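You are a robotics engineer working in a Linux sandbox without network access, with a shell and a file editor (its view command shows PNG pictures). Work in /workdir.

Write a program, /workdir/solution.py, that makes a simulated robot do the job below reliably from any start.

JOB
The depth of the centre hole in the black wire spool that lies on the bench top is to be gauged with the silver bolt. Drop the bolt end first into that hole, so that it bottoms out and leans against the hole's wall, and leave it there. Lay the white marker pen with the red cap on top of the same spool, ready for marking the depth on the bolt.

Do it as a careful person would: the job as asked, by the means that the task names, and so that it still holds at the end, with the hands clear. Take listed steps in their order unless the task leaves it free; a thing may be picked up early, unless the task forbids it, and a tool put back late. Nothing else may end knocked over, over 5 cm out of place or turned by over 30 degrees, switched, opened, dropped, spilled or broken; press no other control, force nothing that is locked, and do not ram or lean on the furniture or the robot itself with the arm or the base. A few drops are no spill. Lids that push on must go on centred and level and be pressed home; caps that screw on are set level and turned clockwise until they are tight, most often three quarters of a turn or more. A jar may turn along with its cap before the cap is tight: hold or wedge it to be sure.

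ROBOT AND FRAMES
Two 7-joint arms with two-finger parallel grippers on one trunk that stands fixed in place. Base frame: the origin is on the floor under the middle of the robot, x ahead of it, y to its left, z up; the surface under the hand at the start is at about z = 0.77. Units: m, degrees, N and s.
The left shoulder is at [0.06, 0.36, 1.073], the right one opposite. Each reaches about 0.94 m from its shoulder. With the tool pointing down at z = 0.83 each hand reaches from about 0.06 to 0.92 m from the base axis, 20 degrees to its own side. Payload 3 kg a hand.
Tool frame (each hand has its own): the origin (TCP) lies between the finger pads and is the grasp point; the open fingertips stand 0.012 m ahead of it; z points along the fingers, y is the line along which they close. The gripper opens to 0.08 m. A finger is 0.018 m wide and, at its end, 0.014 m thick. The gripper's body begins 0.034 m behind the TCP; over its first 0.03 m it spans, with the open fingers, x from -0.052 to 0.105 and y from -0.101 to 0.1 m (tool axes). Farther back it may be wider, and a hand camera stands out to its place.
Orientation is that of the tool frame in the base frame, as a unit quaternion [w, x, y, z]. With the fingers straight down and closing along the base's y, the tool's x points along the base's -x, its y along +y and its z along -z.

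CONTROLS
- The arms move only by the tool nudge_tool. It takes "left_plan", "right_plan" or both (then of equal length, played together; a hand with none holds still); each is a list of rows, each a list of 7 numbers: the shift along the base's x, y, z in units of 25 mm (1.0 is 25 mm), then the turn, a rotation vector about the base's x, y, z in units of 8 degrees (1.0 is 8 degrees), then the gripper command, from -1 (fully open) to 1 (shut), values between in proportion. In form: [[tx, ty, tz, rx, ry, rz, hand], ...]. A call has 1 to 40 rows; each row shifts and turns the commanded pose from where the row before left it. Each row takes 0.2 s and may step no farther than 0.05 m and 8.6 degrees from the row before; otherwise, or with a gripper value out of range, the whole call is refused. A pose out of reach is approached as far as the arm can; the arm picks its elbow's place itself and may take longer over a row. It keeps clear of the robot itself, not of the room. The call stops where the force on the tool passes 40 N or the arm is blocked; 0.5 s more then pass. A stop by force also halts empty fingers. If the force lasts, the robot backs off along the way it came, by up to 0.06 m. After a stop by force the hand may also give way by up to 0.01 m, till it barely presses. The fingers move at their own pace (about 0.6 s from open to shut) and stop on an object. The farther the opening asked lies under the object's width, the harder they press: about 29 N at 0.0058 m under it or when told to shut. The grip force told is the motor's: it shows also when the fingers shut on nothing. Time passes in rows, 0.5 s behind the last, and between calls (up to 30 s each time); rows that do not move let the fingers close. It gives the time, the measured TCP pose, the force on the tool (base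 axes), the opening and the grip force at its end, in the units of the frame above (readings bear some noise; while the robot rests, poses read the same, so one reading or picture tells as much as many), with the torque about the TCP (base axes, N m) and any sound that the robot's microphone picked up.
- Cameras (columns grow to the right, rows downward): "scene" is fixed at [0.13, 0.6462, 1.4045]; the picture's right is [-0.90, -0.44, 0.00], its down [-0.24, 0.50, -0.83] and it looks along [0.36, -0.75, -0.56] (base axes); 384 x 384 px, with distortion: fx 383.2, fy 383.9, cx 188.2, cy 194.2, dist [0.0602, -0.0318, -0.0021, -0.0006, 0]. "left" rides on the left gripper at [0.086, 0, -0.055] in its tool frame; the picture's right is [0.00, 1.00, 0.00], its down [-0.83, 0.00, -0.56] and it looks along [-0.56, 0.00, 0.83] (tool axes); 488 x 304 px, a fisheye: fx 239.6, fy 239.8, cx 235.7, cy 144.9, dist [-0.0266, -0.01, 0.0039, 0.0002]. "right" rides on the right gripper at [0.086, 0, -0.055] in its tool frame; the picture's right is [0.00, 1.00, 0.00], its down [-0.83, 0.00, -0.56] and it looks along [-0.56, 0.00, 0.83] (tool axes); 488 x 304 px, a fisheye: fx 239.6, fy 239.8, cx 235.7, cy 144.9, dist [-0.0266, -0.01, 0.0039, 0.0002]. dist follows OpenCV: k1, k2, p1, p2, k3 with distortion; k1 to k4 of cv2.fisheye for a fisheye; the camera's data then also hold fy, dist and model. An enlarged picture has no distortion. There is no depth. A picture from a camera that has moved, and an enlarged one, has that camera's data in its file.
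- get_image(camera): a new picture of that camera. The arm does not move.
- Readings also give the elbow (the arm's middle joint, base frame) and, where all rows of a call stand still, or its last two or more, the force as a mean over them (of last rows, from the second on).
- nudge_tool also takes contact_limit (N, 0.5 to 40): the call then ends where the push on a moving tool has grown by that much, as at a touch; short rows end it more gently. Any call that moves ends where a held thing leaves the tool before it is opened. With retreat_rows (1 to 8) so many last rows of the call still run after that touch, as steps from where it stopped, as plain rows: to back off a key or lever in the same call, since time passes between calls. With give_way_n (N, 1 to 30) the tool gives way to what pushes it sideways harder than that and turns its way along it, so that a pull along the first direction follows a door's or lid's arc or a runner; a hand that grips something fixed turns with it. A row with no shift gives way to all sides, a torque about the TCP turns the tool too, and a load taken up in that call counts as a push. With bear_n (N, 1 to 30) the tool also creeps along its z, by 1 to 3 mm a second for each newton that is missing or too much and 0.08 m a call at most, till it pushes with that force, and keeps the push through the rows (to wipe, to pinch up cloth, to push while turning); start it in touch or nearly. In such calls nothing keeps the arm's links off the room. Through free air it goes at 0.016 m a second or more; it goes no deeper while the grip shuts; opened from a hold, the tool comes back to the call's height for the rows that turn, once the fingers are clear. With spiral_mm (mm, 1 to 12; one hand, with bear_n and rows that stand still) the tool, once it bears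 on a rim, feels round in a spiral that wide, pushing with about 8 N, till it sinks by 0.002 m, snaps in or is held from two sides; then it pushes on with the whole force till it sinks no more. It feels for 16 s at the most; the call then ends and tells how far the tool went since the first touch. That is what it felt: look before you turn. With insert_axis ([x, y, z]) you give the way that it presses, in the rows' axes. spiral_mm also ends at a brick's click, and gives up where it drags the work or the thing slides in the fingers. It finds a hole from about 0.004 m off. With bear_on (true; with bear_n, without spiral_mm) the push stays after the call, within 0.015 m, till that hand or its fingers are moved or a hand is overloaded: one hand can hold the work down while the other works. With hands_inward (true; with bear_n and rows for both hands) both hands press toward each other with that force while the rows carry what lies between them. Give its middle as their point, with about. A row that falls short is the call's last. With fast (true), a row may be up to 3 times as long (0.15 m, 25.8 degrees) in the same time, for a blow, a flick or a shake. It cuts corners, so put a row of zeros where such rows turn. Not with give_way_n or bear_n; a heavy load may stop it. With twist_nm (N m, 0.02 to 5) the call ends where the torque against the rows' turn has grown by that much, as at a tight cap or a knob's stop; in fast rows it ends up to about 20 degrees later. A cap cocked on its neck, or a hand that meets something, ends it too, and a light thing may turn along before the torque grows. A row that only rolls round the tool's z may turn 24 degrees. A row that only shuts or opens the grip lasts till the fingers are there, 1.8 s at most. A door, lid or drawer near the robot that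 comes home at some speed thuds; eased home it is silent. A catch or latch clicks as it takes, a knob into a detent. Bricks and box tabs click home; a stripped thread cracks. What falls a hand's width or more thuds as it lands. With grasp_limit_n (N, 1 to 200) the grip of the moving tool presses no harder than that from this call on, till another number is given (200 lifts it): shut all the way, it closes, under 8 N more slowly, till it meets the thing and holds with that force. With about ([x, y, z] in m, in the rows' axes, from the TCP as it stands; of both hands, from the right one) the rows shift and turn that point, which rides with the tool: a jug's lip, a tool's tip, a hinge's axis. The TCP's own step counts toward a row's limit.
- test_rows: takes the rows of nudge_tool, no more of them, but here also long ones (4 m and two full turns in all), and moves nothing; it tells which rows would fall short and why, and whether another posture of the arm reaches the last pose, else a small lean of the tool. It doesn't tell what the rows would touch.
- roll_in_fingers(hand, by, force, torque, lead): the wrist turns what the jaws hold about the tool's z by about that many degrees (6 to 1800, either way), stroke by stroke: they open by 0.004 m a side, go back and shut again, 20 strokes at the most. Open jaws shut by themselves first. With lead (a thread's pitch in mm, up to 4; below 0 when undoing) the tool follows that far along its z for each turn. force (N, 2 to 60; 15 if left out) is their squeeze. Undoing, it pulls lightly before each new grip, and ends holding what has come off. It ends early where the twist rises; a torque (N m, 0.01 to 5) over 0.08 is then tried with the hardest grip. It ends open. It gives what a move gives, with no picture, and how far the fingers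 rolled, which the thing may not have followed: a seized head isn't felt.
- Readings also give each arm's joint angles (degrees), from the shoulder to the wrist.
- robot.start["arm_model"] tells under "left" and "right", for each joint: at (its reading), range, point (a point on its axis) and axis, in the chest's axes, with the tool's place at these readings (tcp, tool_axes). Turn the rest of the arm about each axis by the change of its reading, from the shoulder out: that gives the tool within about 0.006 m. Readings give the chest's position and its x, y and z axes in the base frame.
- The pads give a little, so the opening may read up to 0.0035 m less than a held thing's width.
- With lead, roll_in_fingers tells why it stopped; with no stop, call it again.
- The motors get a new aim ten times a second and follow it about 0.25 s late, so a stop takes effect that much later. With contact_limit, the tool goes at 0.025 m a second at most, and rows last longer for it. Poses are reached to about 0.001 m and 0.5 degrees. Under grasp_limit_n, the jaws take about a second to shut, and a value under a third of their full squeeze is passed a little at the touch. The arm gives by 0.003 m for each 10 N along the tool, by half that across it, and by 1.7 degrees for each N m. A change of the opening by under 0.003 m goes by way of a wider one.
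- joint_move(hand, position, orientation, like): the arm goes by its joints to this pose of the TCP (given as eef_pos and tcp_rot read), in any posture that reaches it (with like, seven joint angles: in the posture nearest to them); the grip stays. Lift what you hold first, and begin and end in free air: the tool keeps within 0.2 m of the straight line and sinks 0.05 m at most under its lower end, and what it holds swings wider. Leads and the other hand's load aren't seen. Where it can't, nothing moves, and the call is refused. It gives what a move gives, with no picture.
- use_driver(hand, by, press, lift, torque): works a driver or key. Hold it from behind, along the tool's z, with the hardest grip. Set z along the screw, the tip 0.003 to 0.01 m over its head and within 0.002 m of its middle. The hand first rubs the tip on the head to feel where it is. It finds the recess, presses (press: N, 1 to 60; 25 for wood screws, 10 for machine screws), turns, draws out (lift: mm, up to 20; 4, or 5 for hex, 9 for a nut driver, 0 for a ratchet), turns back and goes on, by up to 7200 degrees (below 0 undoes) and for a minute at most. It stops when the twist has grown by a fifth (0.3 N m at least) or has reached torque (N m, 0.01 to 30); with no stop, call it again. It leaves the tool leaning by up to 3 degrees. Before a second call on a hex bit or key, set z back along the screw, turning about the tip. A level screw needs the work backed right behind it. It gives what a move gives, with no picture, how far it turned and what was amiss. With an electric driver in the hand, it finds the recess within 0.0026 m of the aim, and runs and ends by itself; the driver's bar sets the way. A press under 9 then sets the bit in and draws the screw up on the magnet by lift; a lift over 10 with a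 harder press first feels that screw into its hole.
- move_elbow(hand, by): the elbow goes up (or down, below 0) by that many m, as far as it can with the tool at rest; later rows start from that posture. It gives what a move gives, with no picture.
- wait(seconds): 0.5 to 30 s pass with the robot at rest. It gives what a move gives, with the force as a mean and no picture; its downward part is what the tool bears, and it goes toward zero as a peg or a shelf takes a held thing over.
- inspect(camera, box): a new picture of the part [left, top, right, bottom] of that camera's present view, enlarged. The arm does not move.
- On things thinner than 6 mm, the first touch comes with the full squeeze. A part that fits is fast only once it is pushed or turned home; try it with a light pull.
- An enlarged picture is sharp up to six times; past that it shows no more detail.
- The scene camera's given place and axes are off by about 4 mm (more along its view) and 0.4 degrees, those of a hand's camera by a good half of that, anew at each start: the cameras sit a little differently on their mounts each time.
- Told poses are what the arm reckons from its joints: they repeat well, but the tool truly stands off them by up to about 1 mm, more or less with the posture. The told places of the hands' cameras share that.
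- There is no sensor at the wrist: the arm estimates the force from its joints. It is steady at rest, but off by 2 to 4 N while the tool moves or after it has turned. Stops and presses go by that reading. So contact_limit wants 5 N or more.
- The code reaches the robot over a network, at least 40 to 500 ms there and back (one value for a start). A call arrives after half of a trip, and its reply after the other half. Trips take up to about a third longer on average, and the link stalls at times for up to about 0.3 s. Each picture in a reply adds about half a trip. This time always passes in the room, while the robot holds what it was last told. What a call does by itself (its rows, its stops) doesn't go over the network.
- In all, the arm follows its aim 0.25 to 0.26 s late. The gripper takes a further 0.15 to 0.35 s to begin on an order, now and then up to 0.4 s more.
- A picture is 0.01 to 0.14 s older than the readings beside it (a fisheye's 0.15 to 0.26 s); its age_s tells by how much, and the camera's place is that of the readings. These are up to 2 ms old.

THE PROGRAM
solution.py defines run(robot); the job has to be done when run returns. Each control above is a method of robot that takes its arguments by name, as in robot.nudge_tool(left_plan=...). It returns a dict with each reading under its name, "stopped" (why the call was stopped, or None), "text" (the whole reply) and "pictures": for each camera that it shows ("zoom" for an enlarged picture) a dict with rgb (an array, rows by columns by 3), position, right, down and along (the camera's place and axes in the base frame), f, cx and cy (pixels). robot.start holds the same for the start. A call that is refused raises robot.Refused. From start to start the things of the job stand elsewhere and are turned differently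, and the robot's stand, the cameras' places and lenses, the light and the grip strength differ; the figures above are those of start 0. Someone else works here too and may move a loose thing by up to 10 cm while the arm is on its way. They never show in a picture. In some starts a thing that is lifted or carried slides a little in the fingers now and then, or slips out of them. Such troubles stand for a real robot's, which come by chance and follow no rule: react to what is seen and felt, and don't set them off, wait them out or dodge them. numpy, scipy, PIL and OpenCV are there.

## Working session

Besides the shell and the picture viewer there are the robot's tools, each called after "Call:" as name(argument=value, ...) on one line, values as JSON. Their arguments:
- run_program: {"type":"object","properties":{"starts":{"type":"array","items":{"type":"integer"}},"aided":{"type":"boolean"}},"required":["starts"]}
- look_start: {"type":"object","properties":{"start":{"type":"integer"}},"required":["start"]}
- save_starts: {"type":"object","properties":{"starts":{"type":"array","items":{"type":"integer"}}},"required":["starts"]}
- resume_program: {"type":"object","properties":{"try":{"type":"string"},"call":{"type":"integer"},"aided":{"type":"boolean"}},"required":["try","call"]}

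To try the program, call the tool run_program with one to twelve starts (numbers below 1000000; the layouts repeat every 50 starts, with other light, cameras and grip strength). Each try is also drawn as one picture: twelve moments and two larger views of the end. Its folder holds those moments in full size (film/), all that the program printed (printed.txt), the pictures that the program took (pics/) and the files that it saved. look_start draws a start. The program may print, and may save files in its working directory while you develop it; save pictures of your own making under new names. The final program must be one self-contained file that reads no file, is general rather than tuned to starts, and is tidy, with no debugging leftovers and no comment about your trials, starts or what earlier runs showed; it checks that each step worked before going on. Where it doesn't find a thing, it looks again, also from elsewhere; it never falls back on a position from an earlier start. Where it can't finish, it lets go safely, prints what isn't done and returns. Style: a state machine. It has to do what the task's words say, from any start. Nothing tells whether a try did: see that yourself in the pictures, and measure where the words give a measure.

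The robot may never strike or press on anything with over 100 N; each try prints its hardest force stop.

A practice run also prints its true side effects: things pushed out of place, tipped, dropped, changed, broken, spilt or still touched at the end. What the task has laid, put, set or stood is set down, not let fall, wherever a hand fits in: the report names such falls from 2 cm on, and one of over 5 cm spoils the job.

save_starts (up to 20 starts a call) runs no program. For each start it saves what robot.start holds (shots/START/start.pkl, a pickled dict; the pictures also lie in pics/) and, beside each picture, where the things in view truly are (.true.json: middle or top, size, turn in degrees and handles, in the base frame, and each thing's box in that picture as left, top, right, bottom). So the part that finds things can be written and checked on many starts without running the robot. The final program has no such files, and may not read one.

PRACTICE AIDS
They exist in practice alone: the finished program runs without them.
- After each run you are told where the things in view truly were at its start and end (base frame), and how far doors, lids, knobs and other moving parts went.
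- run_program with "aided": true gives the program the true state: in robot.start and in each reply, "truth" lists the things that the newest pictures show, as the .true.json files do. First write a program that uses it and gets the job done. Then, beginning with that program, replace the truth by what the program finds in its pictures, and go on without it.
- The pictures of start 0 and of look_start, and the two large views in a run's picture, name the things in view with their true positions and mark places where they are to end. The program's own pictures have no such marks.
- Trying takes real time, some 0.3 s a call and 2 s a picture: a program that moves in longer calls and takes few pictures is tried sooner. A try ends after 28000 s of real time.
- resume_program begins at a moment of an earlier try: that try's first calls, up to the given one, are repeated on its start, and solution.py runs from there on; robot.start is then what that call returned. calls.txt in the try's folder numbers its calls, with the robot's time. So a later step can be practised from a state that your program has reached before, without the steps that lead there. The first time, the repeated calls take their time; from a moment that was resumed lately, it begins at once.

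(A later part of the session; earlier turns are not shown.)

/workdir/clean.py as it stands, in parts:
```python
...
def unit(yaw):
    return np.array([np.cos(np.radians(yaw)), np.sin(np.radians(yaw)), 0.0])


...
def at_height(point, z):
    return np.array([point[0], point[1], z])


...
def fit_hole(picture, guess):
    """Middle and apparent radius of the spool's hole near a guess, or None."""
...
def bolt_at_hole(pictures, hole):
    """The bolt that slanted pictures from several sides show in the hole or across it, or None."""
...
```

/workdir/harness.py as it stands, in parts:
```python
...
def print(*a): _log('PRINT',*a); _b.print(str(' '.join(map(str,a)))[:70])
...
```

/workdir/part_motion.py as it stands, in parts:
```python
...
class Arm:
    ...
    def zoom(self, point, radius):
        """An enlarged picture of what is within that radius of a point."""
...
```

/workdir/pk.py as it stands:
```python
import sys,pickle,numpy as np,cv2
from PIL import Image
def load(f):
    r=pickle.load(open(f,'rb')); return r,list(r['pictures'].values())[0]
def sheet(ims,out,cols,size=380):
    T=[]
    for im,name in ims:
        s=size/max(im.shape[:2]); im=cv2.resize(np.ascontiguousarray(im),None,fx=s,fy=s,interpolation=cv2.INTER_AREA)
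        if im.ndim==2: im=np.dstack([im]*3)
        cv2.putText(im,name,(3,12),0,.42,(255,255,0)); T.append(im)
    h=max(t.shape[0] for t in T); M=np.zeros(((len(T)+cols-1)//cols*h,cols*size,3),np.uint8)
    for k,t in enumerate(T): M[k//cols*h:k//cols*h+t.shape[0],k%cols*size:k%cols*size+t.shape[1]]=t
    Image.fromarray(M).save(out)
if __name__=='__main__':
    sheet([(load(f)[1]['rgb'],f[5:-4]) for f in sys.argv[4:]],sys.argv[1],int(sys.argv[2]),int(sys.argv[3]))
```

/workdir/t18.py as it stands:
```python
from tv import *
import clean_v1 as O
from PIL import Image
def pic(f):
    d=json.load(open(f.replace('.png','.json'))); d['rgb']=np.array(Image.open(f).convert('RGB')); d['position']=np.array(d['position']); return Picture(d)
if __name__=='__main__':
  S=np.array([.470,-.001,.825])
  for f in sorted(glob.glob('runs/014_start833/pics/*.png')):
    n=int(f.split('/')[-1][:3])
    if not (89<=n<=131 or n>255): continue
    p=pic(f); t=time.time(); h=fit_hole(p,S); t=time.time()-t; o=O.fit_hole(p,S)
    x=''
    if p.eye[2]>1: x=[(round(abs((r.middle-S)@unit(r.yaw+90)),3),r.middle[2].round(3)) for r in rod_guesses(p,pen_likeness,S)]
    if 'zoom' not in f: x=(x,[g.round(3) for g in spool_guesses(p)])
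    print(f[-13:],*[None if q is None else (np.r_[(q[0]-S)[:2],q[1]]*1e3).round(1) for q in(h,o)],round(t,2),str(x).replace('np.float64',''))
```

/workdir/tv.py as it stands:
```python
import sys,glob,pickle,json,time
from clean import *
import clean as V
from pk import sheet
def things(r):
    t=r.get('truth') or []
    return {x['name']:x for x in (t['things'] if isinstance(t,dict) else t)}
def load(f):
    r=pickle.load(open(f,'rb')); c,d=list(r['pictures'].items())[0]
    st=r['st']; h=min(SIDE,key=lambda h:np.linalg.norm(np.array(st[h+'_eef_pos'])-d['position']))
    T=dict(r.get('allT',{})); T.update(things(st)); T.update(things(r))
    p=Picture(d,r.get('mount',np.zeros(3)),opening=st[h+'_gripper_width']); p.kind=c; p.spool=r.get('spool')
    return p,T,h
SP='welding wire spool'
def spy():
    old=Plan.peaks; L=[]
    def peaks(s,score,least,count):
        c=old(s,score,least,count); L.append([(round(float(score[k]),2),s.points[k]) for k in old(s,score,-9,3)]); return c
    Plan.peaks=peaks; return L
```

```bash
cd /workdir && cat > fin.py <<'E'
from t18 import *
ims=[]
for d in sorted(glob.glob(f'runs/{sys.argv[1]}_*')):
    F=sorted(glob.glob(d+'/pics/*zoom.png')); P=[pic(f) for f in F[-12:]]
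    sl=[p for p in P if p.eye[2]<.965][-3:]
    S=at_height(np.mean([p.eye for p in sl],0),.825); S=np.mean([fit_hole(p,S)[0] for p in sl],0)
    b=bolt_at_hole(sl,S)
    p=max(sl,key=lambda p:-(p.eye-S)@unit(b.yaw)) if b else sl[0]
    g=lambda p:(255*(p.data['rgb']/255)**.6).astype(np.uint8)
    ims+=[(g(p),d[14:]+(f' lean {90+b.slope:.0f}' if b else ' none')),(P[-2].data['rgb'],'')]
sheet(ims,'o.png',6,230)
E
python3 fin.py 016
```

```text
(no output)
```

View /workdir/o.png

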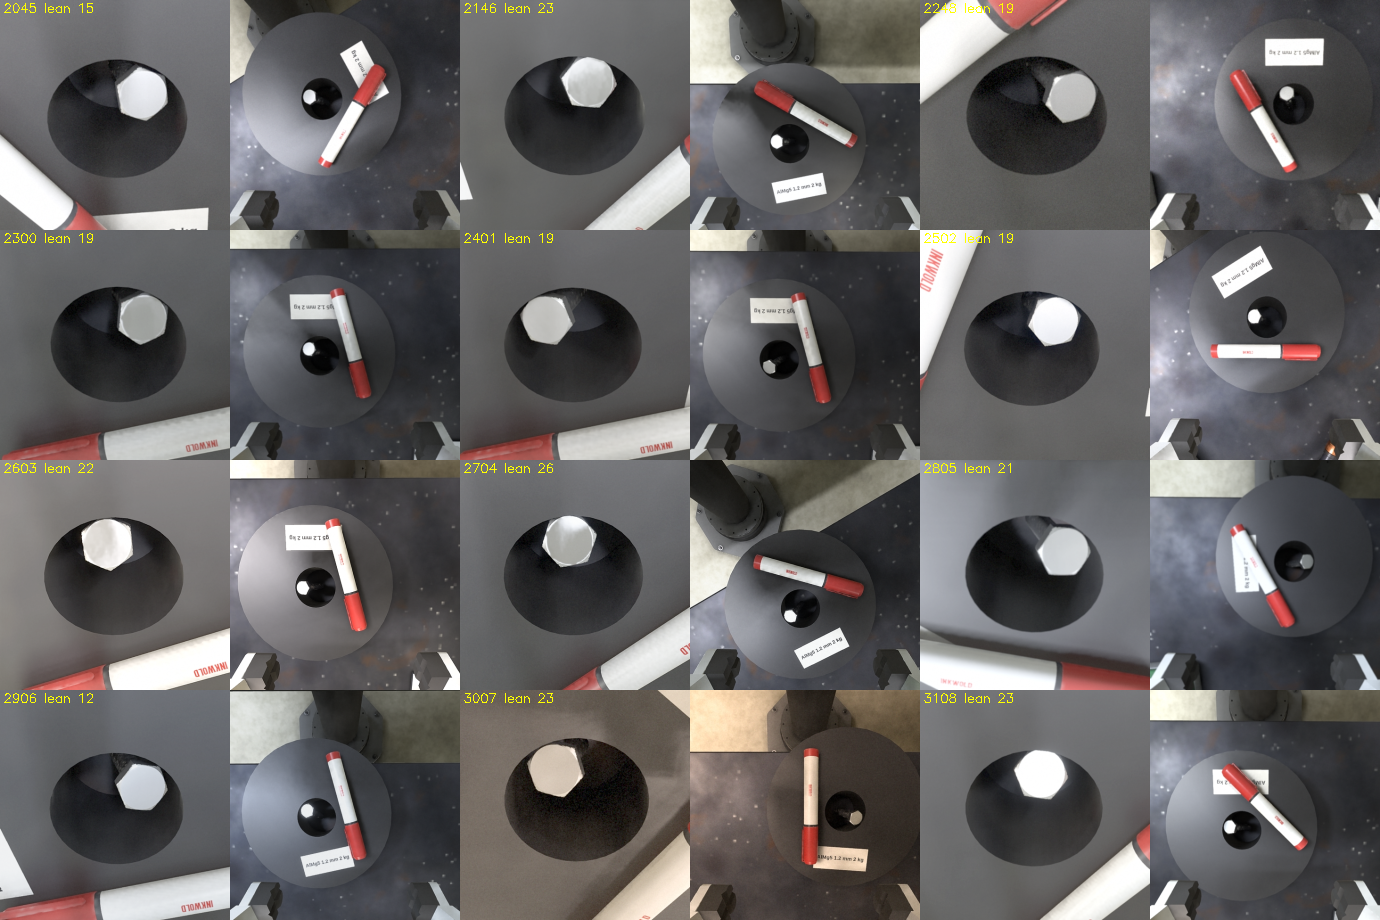

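View /workdir/runs/016_start2906/film.png

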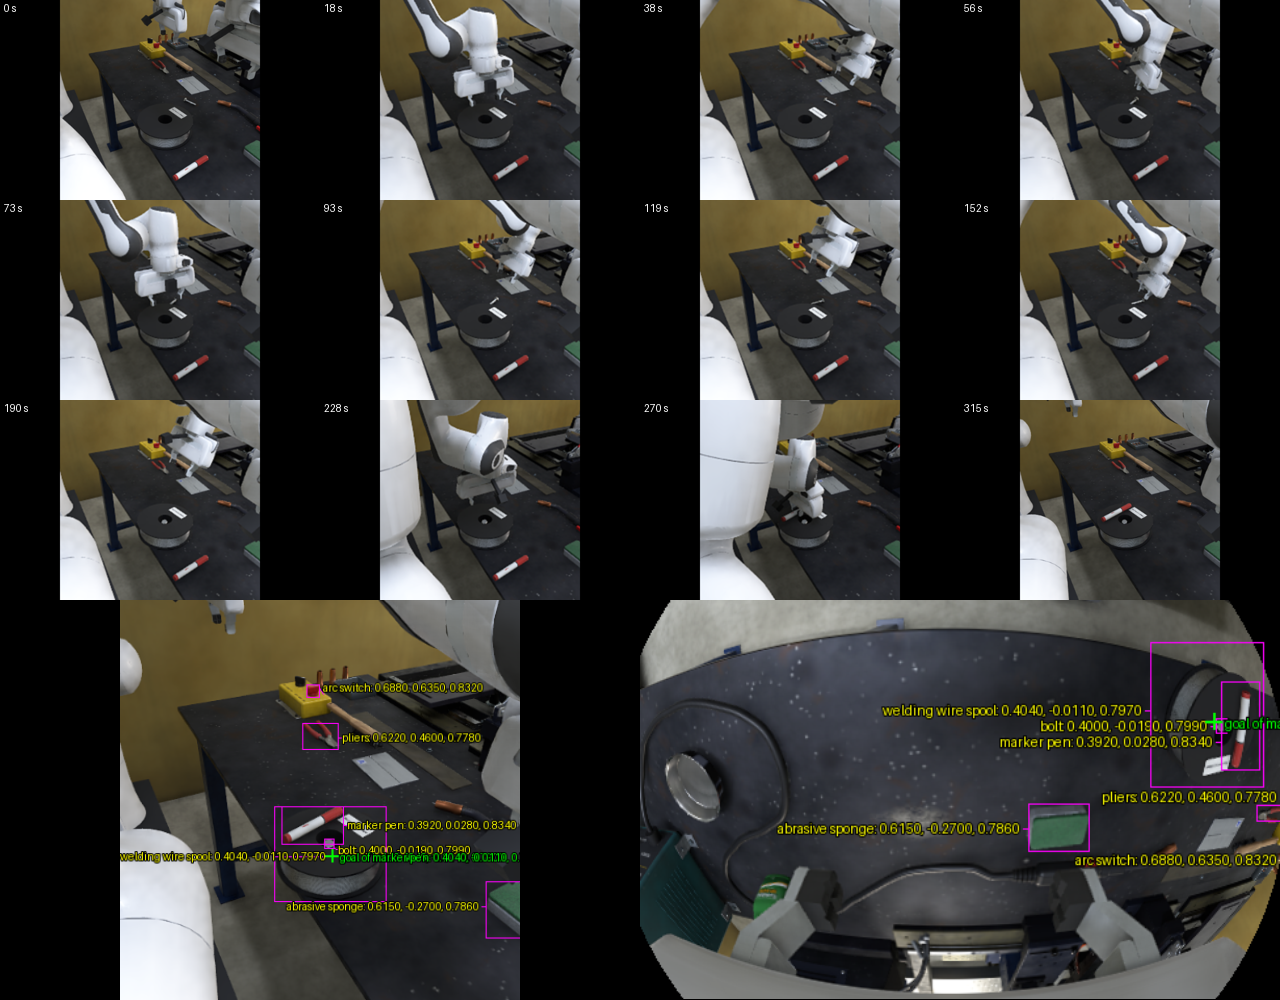

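Call:
run_program(starts=[4009,4110,4211,4312,4413,4514,4615,4716,4821,4924,5028,5129])

```text
start 4009: the program ran to its end; ended at 272 s after 122 calls; force stops 0; side effects: none; picture: runs/017_start4009/film.png
truly, at the start (base frame, m): bolt middle [0.589, 0.243, 0.779], turned 0.0 degrees; welding wire spool middle [0.45, 0.045, 0.797], turned -2.0 degrees; marker pen middle [0.521, -0.206, 0.779], turned 126.0 degrees; abrasive sponge middle [0.665, -0.27, 0.786]; torch trigger middle [0.757, -0.183, 0.788], slid to -0.0 (shut 0.0, open 0.005); welding torch middle [0.761, -0.151, 0.788], turned -145.0 degrees; aluminium test plate middle [0.73, 0.225, 0.773], turned -92.0 degrees; gas nozzle middle [0.75, 0.012, 0.788], turned -145.0 degrees; pliers middle [0.672, 0.459, 0.778], turned -94.0 degrees
truly, at the end (base frame, m): bolt middle [0.446, 0.04, 0.799], turned 54.0 degrees; welding wire spool middle [0.45, 0.045, 0.797], turned -2.0 degrees; marker pen middle [0.49, 0.066, 0.834], turned 120.0 degrees; pliers middle [0.672, 0.459, 0.778], turned -94.0 degrees
truly, parts that move: torch trigger slides from 0 (shut) to 5 (open) mm: -0 at the start, -0 to -0 on the way, -0 at the end; arc switch turns from 0 (shut) to 60 (open) degrees: 0 at the start, 0 to 0 on the way, 0 at the end
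The bolt has moved.
Done: the bolt leans in the hole and the pen lies on the spool.

start 4110: the program ran to its end; ended at 220 s after 94 calls; force stops 0; side effects: none; picture: runs/017_start4110/film.png
truly, at the start (base frame, m): bolt middle [0.472, 0.368, 0.779], turned 27.0 degrees; welding wire spool middle [0.504, 0.034, 0.797], turned -86.0 degrees; marker pen middle [0.472, -0.232, 0.779], turned 173.0 degrees; pliers middle [0.722, 0.409, 0.778], turned -94.0 degrees; wire brush middle [0.825, 0.4, 0.79], turned -86.0 degrees; arc switch middle [0.788, 0.585, 0.832], turned to 0.0 degrees (shut 0.0, open 60.0); abrasive sponge middle [0.715, -0.32, 0.786]
truly, at the end (base frame, m): bolt middle [0.5, 0.03, 0.799], turned 40.0 degrees; welding wire spool middle [0.504, 0.034, 0.797], turned -86.0 degrees; marker pen middle [0.534, 0.006, 0.834], turned -135.0 degrees
truly, parts that move: arc switch turns from 0 (shut) to 60 (open) degrees: 0 at the start, 0 to 0 on the way, 0 at the end; torch trigger slides from 0 (shut) to 5 (open) mm: -0 at the start, -0 to -0 on the way, -0 at the end; work lamp switch turns from 0 (shut) to 60 (open) degrees: 60 at the start, 60 to 60 on the way, 60 at the end
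Done: the bolt leans in the hole and the pen lies on the spool.

start 4211: the program ran to its end; ended at 213 s after 94 calls; force stops 0; side effects: none; picture: runs/017_start4211/film.png
truly, at the start (base frame, m): bolt middle [0.453, 0.286, 0.779], turned -93.0 degrees; welding wire spool middle [0.417, -0.001, 0.797], turned -3.0 degrees; marker pen middle [0.416, -0.258, 0.779], turned 159.0 degrees; abrasive sponge middle [0.615, -0.27, 0.786]; aluminium test plate middle [0.68, 0.225, 0.773], turned -92.0 degrees; torch trigger middle [0.707, -0.183, 0.788], slid to -0.0 (shut 0.0, open 0.005); welding torch middle [0.711, -0.151, 0.788], turned -145.0 degrees; pliers middle [0.622, 0.459, 0.778], turned -94.0 degrees; wire brush middle [0.725, 0.45, 0.79], turned -86.0 degrees; rusty steel flat bar middle [0.8, 0.315, 0.772], turned -90.0 degrees; gas nozzle middle [0.7, 0.012, 0.788], turned -145.0 degrees
truly, at the end (base frame, m): bolt middle [0.413, -0.006, 0.799], turned 45.0 degrees; welding wire spool middle [0.417, -0.001, 0.797], turned -3.0 degrees; marker pen middle [0.447, -0.03, 0.834], turned -135.0 degrees; pliers middle [0.622, 0.459, 0.778], turned -94.0 degrees; abrasive sponge middle [0.615, -0.27, 0.786]; arc switch middle [0.688, 0.635, 0.832], turned to 0.0 degrees (shut 0.0, open 60.0)
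truly, parts that move: torch trigger slides from 0 (shut) to 5 (open) mm: -0 at the start, -0 to -0 on the way, -0 at the end; front push clamp lever turns from 0 (shut) to 72 (open) degrees: -0 at the start, -0 to -0 on the way, -0 at the end; arc switch turns from 0 (shut) to 60 (open) degrees: 0 at the start, 0 to 0 on the way, 0 at the end
Done: the bolt leans in the hole and the pen lies on the spool.

start 4312: the program ran to its end; ended at 194 s after 94 calls; force stops 0; side effects: none; picture: runs/017_start4312/film.png
truly, at the start (base frame, m): bolt middle [0.443, 0.234, 0.779], turned -145.0 degrees; welding wire spool middle [0.53, 0.05, 0.797], turned -90.0 degrees; marker pen middle [0.401, -0.174, 0.779], turned 67.0 degrees; abrasive sponge middle [0.665, -0.22, 0.786]; torch trigger middle [0.757, -0.133, 0.788], slid to -0.0 (shut 0.0, open 0.005); welding torch middle [0.761, -0.101, 0.788], turned -145.0 degrees; aluminium test plate middle [0.73, 0.275, 0.773], turned -92.0 degrees; pliers middle [0.672, 0.509, 0.778], turned -94.0 degrees; gas nozzle middle [0.75, 0.062, 0.788], turned -145.0 degrees; wire brush middle [0.775, 0.5, 0.79], turned -86.0 degrees
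truly, at the end (base frame, m): bolt middle [0.525, 0.047, 0.799], turned 60.0 degrees; welding wire spool middle [0.53, 0.05, 0.797], turned -90.0 degrees; marker pen middle [0.567, 0.028, 0.834], turned 60.0 degrees; pliers middle [0.672, 0.509, 0.778], turned -94.0 degrees
truly, parts that move: torch trigger slides from 0 (shut) to 5 (open) mm: -0 at the start, -0 to -0 on the way, -0 at the end; front push clamp lever turns from 0 (shut) to 72 (open) degrees: -0 at the start, -0 to -0 on the way, -0 at the end; front push clamp link turns from 0 (shut) to 36 (open) degrees: -0 at the start, -0 to -0 on the way, -0 at the end
Done: the bolt leans in the hole and the pen lies on the spool.

start 4413: the program ran to its end; ended at 340 s after 172 calls; force stops 0; side effects: none; picture: runs/017_start4413/film.png
truly, at the start (base frame, m): bolt middle [0.453, 0.265, 0.779], turned -60.0 degrees; welding wire spool middle [0.458, 0.09, 0.797], turned 0.0 degrees; marker pen middle [0.493, -0.112, 0.779], turned -171.0 degrees; aluminium test plate middle [0.73, 0.275, 0.773], turned -92.0 degrees; abrasive sponge middle [0.665, -0.22, 0.786]; pliers middle [0.672, 0.51, 0.778], turned -94.0 degrees; wire brush middle [0.775, 0.5, 0.79], turned -86.0 degrees; gas nozzle middle [0.75, 0.062, 0.788], turned -145.0 degrees
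truly, at the end (base frame, m): bolt middle [0.454, 0.083, 0.798], turned 78.0 degrees; welding wire spool middle [0.458, 0.09, 0.797], turned 0.0 degrees; marker pen middle [0.448, 0.133, 0.834], turned -165.0 degrees; pliers middle [0.672, 0.51, 0.778], turned -94.0 degrees
truly, parts that move: torch trigger slides from 0 (shut) to 5 (open) mm: -0 at the start, -0 to -0 on the way, -0 at the end; arc switch turns from 0 (shut) to 60 (open) degrees: 0 at the start, 0 to 0 on the way, 0 at the end
drop_bolt: the held thing slipped out
drop_bolt: the held thing slipped out
drop_bolt: the held thing slipped out
Done: the bolt leans in the hole and the pen lies on the spool.

start 4514: the program ran to its end; ended at 235 s after 94 calls; force stops 0; side effects: none; picture: runs/017_start4514/film.png
truly, at the start (base frame, m): bolt middle [0.523, 0.202, 0.779], turned 17.0 degrees; welding wire spool middle [0.48, -0.05, 0.797], turned -90.0 degrees; marker pen middle [0.435, -0.34, 0.779], turned -8.0 degrees; aluminium test plate middle [0.68, 0.175, 0.773], turned -92.0 degrees; front push clamp lever middle [0.927, 0.043, 0.969], turned to -0.0 degrees (shut 0.0, open 72.0); abrasive sponge middle [0.615, -0.32, 0.786]; front push clamp link middle [0.939, 0.043, 0.938], turned to -0.0 degrees (shut 0.0, open 36.0); wire brush middle [0.725, 0.4, 0.79], turned -86.0 degrees; rusty steel flat bar middle [0.8, 0.265, 0.772], turned -90.0 degrees; gas nozzle middle [0.7, -0.038, 0.788], turned -145.0 degrees; torch trigger middle [0.707, -0.233, 0.788], slid to -0.0 (shut 0.0, open 0.005); pliers middle [0.622, 0.409, 0.778], turned -94.0 degrees; welding torch middle [0.711, -0.201, 0.788], turned -145.0 degrees
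truly, at the end (base frame, m): bolt middle [0.478, -0.054, 0.799], turned 66.0 degrees; welding wire spool middle [0.48, -0.05, 0.797], turned -90.0 degrees; marker pen middle [0.479, -0.008, 0.834], turned 0.0 degrees; pliers middle [0.622, 0.409, 0.778], turned -94.0 degrees; abrasive sponge middle [0.615, -0.32, 0.786]; arc switch middle [0.688, 0.585, 0.832], turned to 0.0 degrees (shut 0.0, open 60.0)
truly, parts that move: front push clamp lever turns from 0 (shut) to 72 (open) degrees: -0 at the start, -0 to -0 on the way, -0 at the end; front push clamp link turns from 0 (shut) to 36 (open) degrees: -0 at the start, -0 to -0 on the way, -0 at the end; torch trigger slides from 0 (shut) to 5 (open) mm: -0 at the start, -0 to -0 on the way, -0 at the end; arc switch turns from 0 (shut) to 60 (open) degrees: 0 at the start, 0 to 0 on the way, 0 at the end
Done: the bolt leans in the hole and the pen lies on the spool.

start 4615: the program ran to its end; ended at 236 s after 112 calls; force stops 0; side effects: none; picture: runs/017_start4615/film.png
truly, at the start (base frame, m): bolt middle [0.625, 0.233, 0.779], turned 139.0 degrees; welding wire spool middle [0.58, 0.05, 0.797], turned -90.0 degrees; marker pen middle [0.587, -0.19, 0.779], turned 98.0 degrees; abrasive sponge middle [0.715, -0.22, 0.786]; aluminium test plate middle [0.78, 0.275, 0.773], turned -92.0 degrees; torch trigger middle [0.807, -0.133, 0.788], slid to -0.0 (shut 0.0, open 0.005); welding torch middle [0.811, -0.101, 0.788], turned -145.0 degrees; gas nozzle middle [0.8, 0.062, 0.788], turned -145.0 degrees
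truly, at the end (base frame, m): bolt middle [0.577, 0.044, 0.799], turned 95.0 degrees; welding wire spool middle [0.58, 0.05, 0.797], turned -90.0 degrees; marker pen middle [0.625, 0.05, 0.834], turned 90.0 degrees
truly, parts that move: torch trigger slides from 0 (shut) to 5 (open) mm: -0 at the start, -0 to -0 on the way, -0 at the end; front push clamp lever turns from 0 (shut) to 72 (open) degrees: -0 at the start, -0 to -0 on the way, -0 at the end
Done: the bolt leans in the hole and the pen lies on the spool.

start 4716: the program ran to its end; ended at 195 s after 94 calls; force stops 0; side effects: none; picture: runs/017_start4716/film.png
truly, at the start (base frame, m): bolt middle [0.508, 0.115, 0.779], turned 142.0 degrees; welding wire spool middle [0.509, -0.128, 0.797], turned 87.0 degrees; marker pen middle [0.521, -0.33, 0.779], turned -160.0 degrees; abrasive sponge middle [0.715, -0.32, 0.786]
truly, at the end (base frame, m): bolt middle [0.507, -0.119, 0.799], turned -59.0 degrees; welding wire spool middle [0.509, -0.128, 0.797], turned 87.0 degrees; marker pen middle [0.521, -0.168, 0.834], turned -165.0 degrees
truly, parts that move: torch trigger slides from 0 (shut) to 5 (open) mm: -0 at the start, -0 to -0 on the way, -0 at the end
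Done: the bolt leans in the hole and the pen lies on the spool.

start 4821: the program ran to its end; ended at 420 s after 212 calls; force stops 0; side effects: none; picture: runs/017_start4821/film.png
truly, at the start (base frame, m): bolt middle [0.738, 0.062, 0.779], turned 144.0 degrees; welding wire spool middle [0.487, 0.153, 0.797], turned -13.0 degrees; marker pen middle [0.415, -0.301, 0.779], turned 99.0 degrees; wire brush middle [0.775, 0.4, 0.79], turned -86.0 degrees; pliers middle [0.672, 0.41, 0.778], turned -94.0 degrees; aluminium test plate middle [0.73, 0.175, 0.773], turned -92.0 degrees; abrasive sponge middle [0.665, -0.32, 0.786]; rusty steel flat bar middle [0.85, 0.265, 0.772], turned -90.0 degrees; torch trigger middle [0.757, -0.233, 0.788], slid to -0.0 (shut 0.0, open 0.005); arc switch middle [0.738, 0.585, 0.832], turned to 0.0 degrees (shut 0.0, open 60.0); gas nozzle middle [0.75, -0.038, 0.788], turned -145.0 degrees; welding torch middle [0.761, -0.201, 0.788], turned -145.0 degrees
truly, at the end (base frame, m): bolt middle [0.479, 0.147, 0.798], turned 47.0 degrees; welding wire spool middle [0.487, 0.153, 0.797], turned -13.0 degrees; marker pen middle [0.531, 0.152, 0.835], turned 90.0 degrees; pliers middle [0.672, 0.41, 0.778], turned -94.0 degrees; abrasive sponge middle [0.665, -0.32, 0.786]
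truly, parts that move: torch trigger slides from 0 (shut) to 5 (open) mm: -0 at the start, -0 to -0 on the way, -0 at the end; arc switch turns from 0 (shut) to 60 (open) degrees: 0 at the start, 0 to 0 on the way, 0 at the end; front push clamp lever turns from 0 (shut) to 72 (open) degrees: -0 at the start, -0 to -0 on the way, -0 at the end; front push clamp link turns from 0 (shut) to 36 (open) degrees: -0 at the start, -0 to -0 on the way, -0 at the end; front push clamp plunger slides from 0 (shut) to 35 (open) mm: 0.7 at the start, 0.7 to 0.7 on the way, 0.7 at the end
The bolt has moved.
drop_bolt: the held thing slipped out
drop_bolt: the held thing slipped out
drop_bolt: the held thing slipped out
lay_pen: the held thing slipped out
Done: the bolt leans in the hole and the pen lies on the spool.

start 4924: the program ran to its end; ended at 255 s after 129 calls; force stops 0; side effects: none; picture: runs/017_start4924/film.png
truly, at the start (base frame, m): bolt middle [0.461, 0.27, 0.779], turned -70.0 degrees; welding wire spool middle [0.458, 0.103, 0.797], turned 80.0 degrees; marker pen middle [0.416, -0.21, 0.779], turned -70.0 degrees; abrasive sponge middle [0.665, -0.27, 0.786]; torch trigger middle [0.757, -0.183, 0.788], slid to -0.0 (shut 0.0, open 0.005); welding torch middle [0.761, -0.151, 0.788], turned -145.0 degrees; gas nozzle middle [0.75, 0.012, 0.788], turned -145.0 degrees
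truly, at the end (base frame, m): bolt middle [0.46, 0.102, 0.792], turned -95.0 degrees; welding wire spool middle [0.458, 0.103, 0.797], turned 80.0 degrees; marker pen middle [0.415, 0.093, 0.834], turned -75.0 degrees; pliers middle [0.672, 0.459, 0.778], turned -94.0 degrees
truly, parts that move: torch trigger slides from 0 (shut) to 5 (open) mm: -0 at the start, -0 to -0 on the way, -0 at the end; arc switch turns from 0 (shut) to 60 (open) degrees: 0 at the start, 0 to 0 on the way, 0 at the end
drop_bolt: the held thing slipped out
drop_bolt: the held thing slipped out
Done: the bolt leans in the hole and the pen lies on the spool.

start 5028: the program ran to its end; ended at 231 s after 122 calls; force stops 0; side effects: none; picture: runs/017_start5028/film.png
truly, at the start (base frame, m): bolt middle [0.467, 0.081, 0.779], turned 7.0 degrees; welding wire spool middle [0.53, -0.05, 0.797], turned -90.0 degrees; marker pen middle [0.492, -0.307, 0.779], turned -168.0 degrees; abrasive sponge middle [0.665, -0.32, 0.786]; aluminium test plate middle [0.73, 0.175, 0.773], turned -92.0 degrees; torch trigger middle [0.757, -0.233, 0.788], slid to -0.0 (shut 0.0, open 0.005); welding torch middle [0.761, -0.201, 0.788], turned -145.0 degrees; gas nozzle middle [0.75, -0.038, 0.788], turned -145.0 degrees
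truly, at the end (base frame, m): bolt middle [0.528, -0.054, 0.799], turned 53.0 degrees; welding wire spool middle [0.53, -0.05, 0.797], turned -90.0 degrees; marker pen middle [0.519, -0.008, 0.834], turned -165.0 degrees; pliers middle [0.672, 0.41, 0.778], turned -94.0 degrees; abrasive sponge middle [0.665, -0.32, 0.786]
truly, parts that move: torch trigger slides from 0 (shut) to 5 (open) mm: -0 at the start, -0 to -0 on the way, -0 at the end; arc switch turns from 0 (shut) to 60 (open) degrees: 0 at the start, 0 to 0 on the way, 0 at the end; work lamp switch turns from 0 (shut) to 60 (open) degrees: 60 at the start, 60 to 60 on the way, 60 at the end
Done: the bolt leans in the hole and the pen lies on the spool.

start 5129: the program ran to its end; ended at 247 s after 112 calls; force stops 0; side effects: none; picture: runs/017_start5129/film.png
truly, at the start (base frame, m): bolt middle [0.739, 0.158, 0.779], turned -40.0 degrees; welding wire spool middle [0.58, 0.05, 0.797], turned -90.0 degrees; marker pen middle [0.553, -0.175, 0.779], turned -44.0 degrees; aluminium test plate middle [0.78, 0.275, 0.773], turned -92.0 degrees; abrasive sponge middle [0.715, -0.22, 0.786]; pliers middle [0.722, 0.509, 0.778], turned -94.0 degrees
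truly, at the end (base frame, m): bolt middle [0.579, 0.046, 0.799], turned 67.0 degrees; welding wire spool middle [0.58, 0.05, 0.797], turned -90.0 degrees; marker pen middle [0.608, 0.08, 0.834], turned -45.0 degrees
truly, parts that move: torch trigger slides from 0 (shut) to 5 (open) mm: -0 at the start, -0 to -0 on the way, -0 at the end; front push clamp lever turns from 0 (shut) to 72 (open) degrees: -0 at the start, -0 to -0 on the way, -0 at the end; front push clamp link turns from 0 (shut) to 36 (open) degrees: -0 at the start, -0 to -0 on the way, -0 at the end
Done: the bolt leans in the hole and the pen lies on the spool.
```

```bash
cd /workdir && python3 fin.py 017 && cp o.png o2.png && python3 - <<'E'
import glob,json,numpy as np
from PIL import Image
from pk import sheet
F=sorted(glob.glob('runs/017_start4924/pics/*.png'))
print(len(F))
g=lambda f:(255*(np.array(Image.open(f).convert('RGB'))/255)**.6).astype(np.uint8)
sheet([(g(f),f[-14:]) for f in F[9:27]],'o.png',6,240)
E
```

```text
44
```

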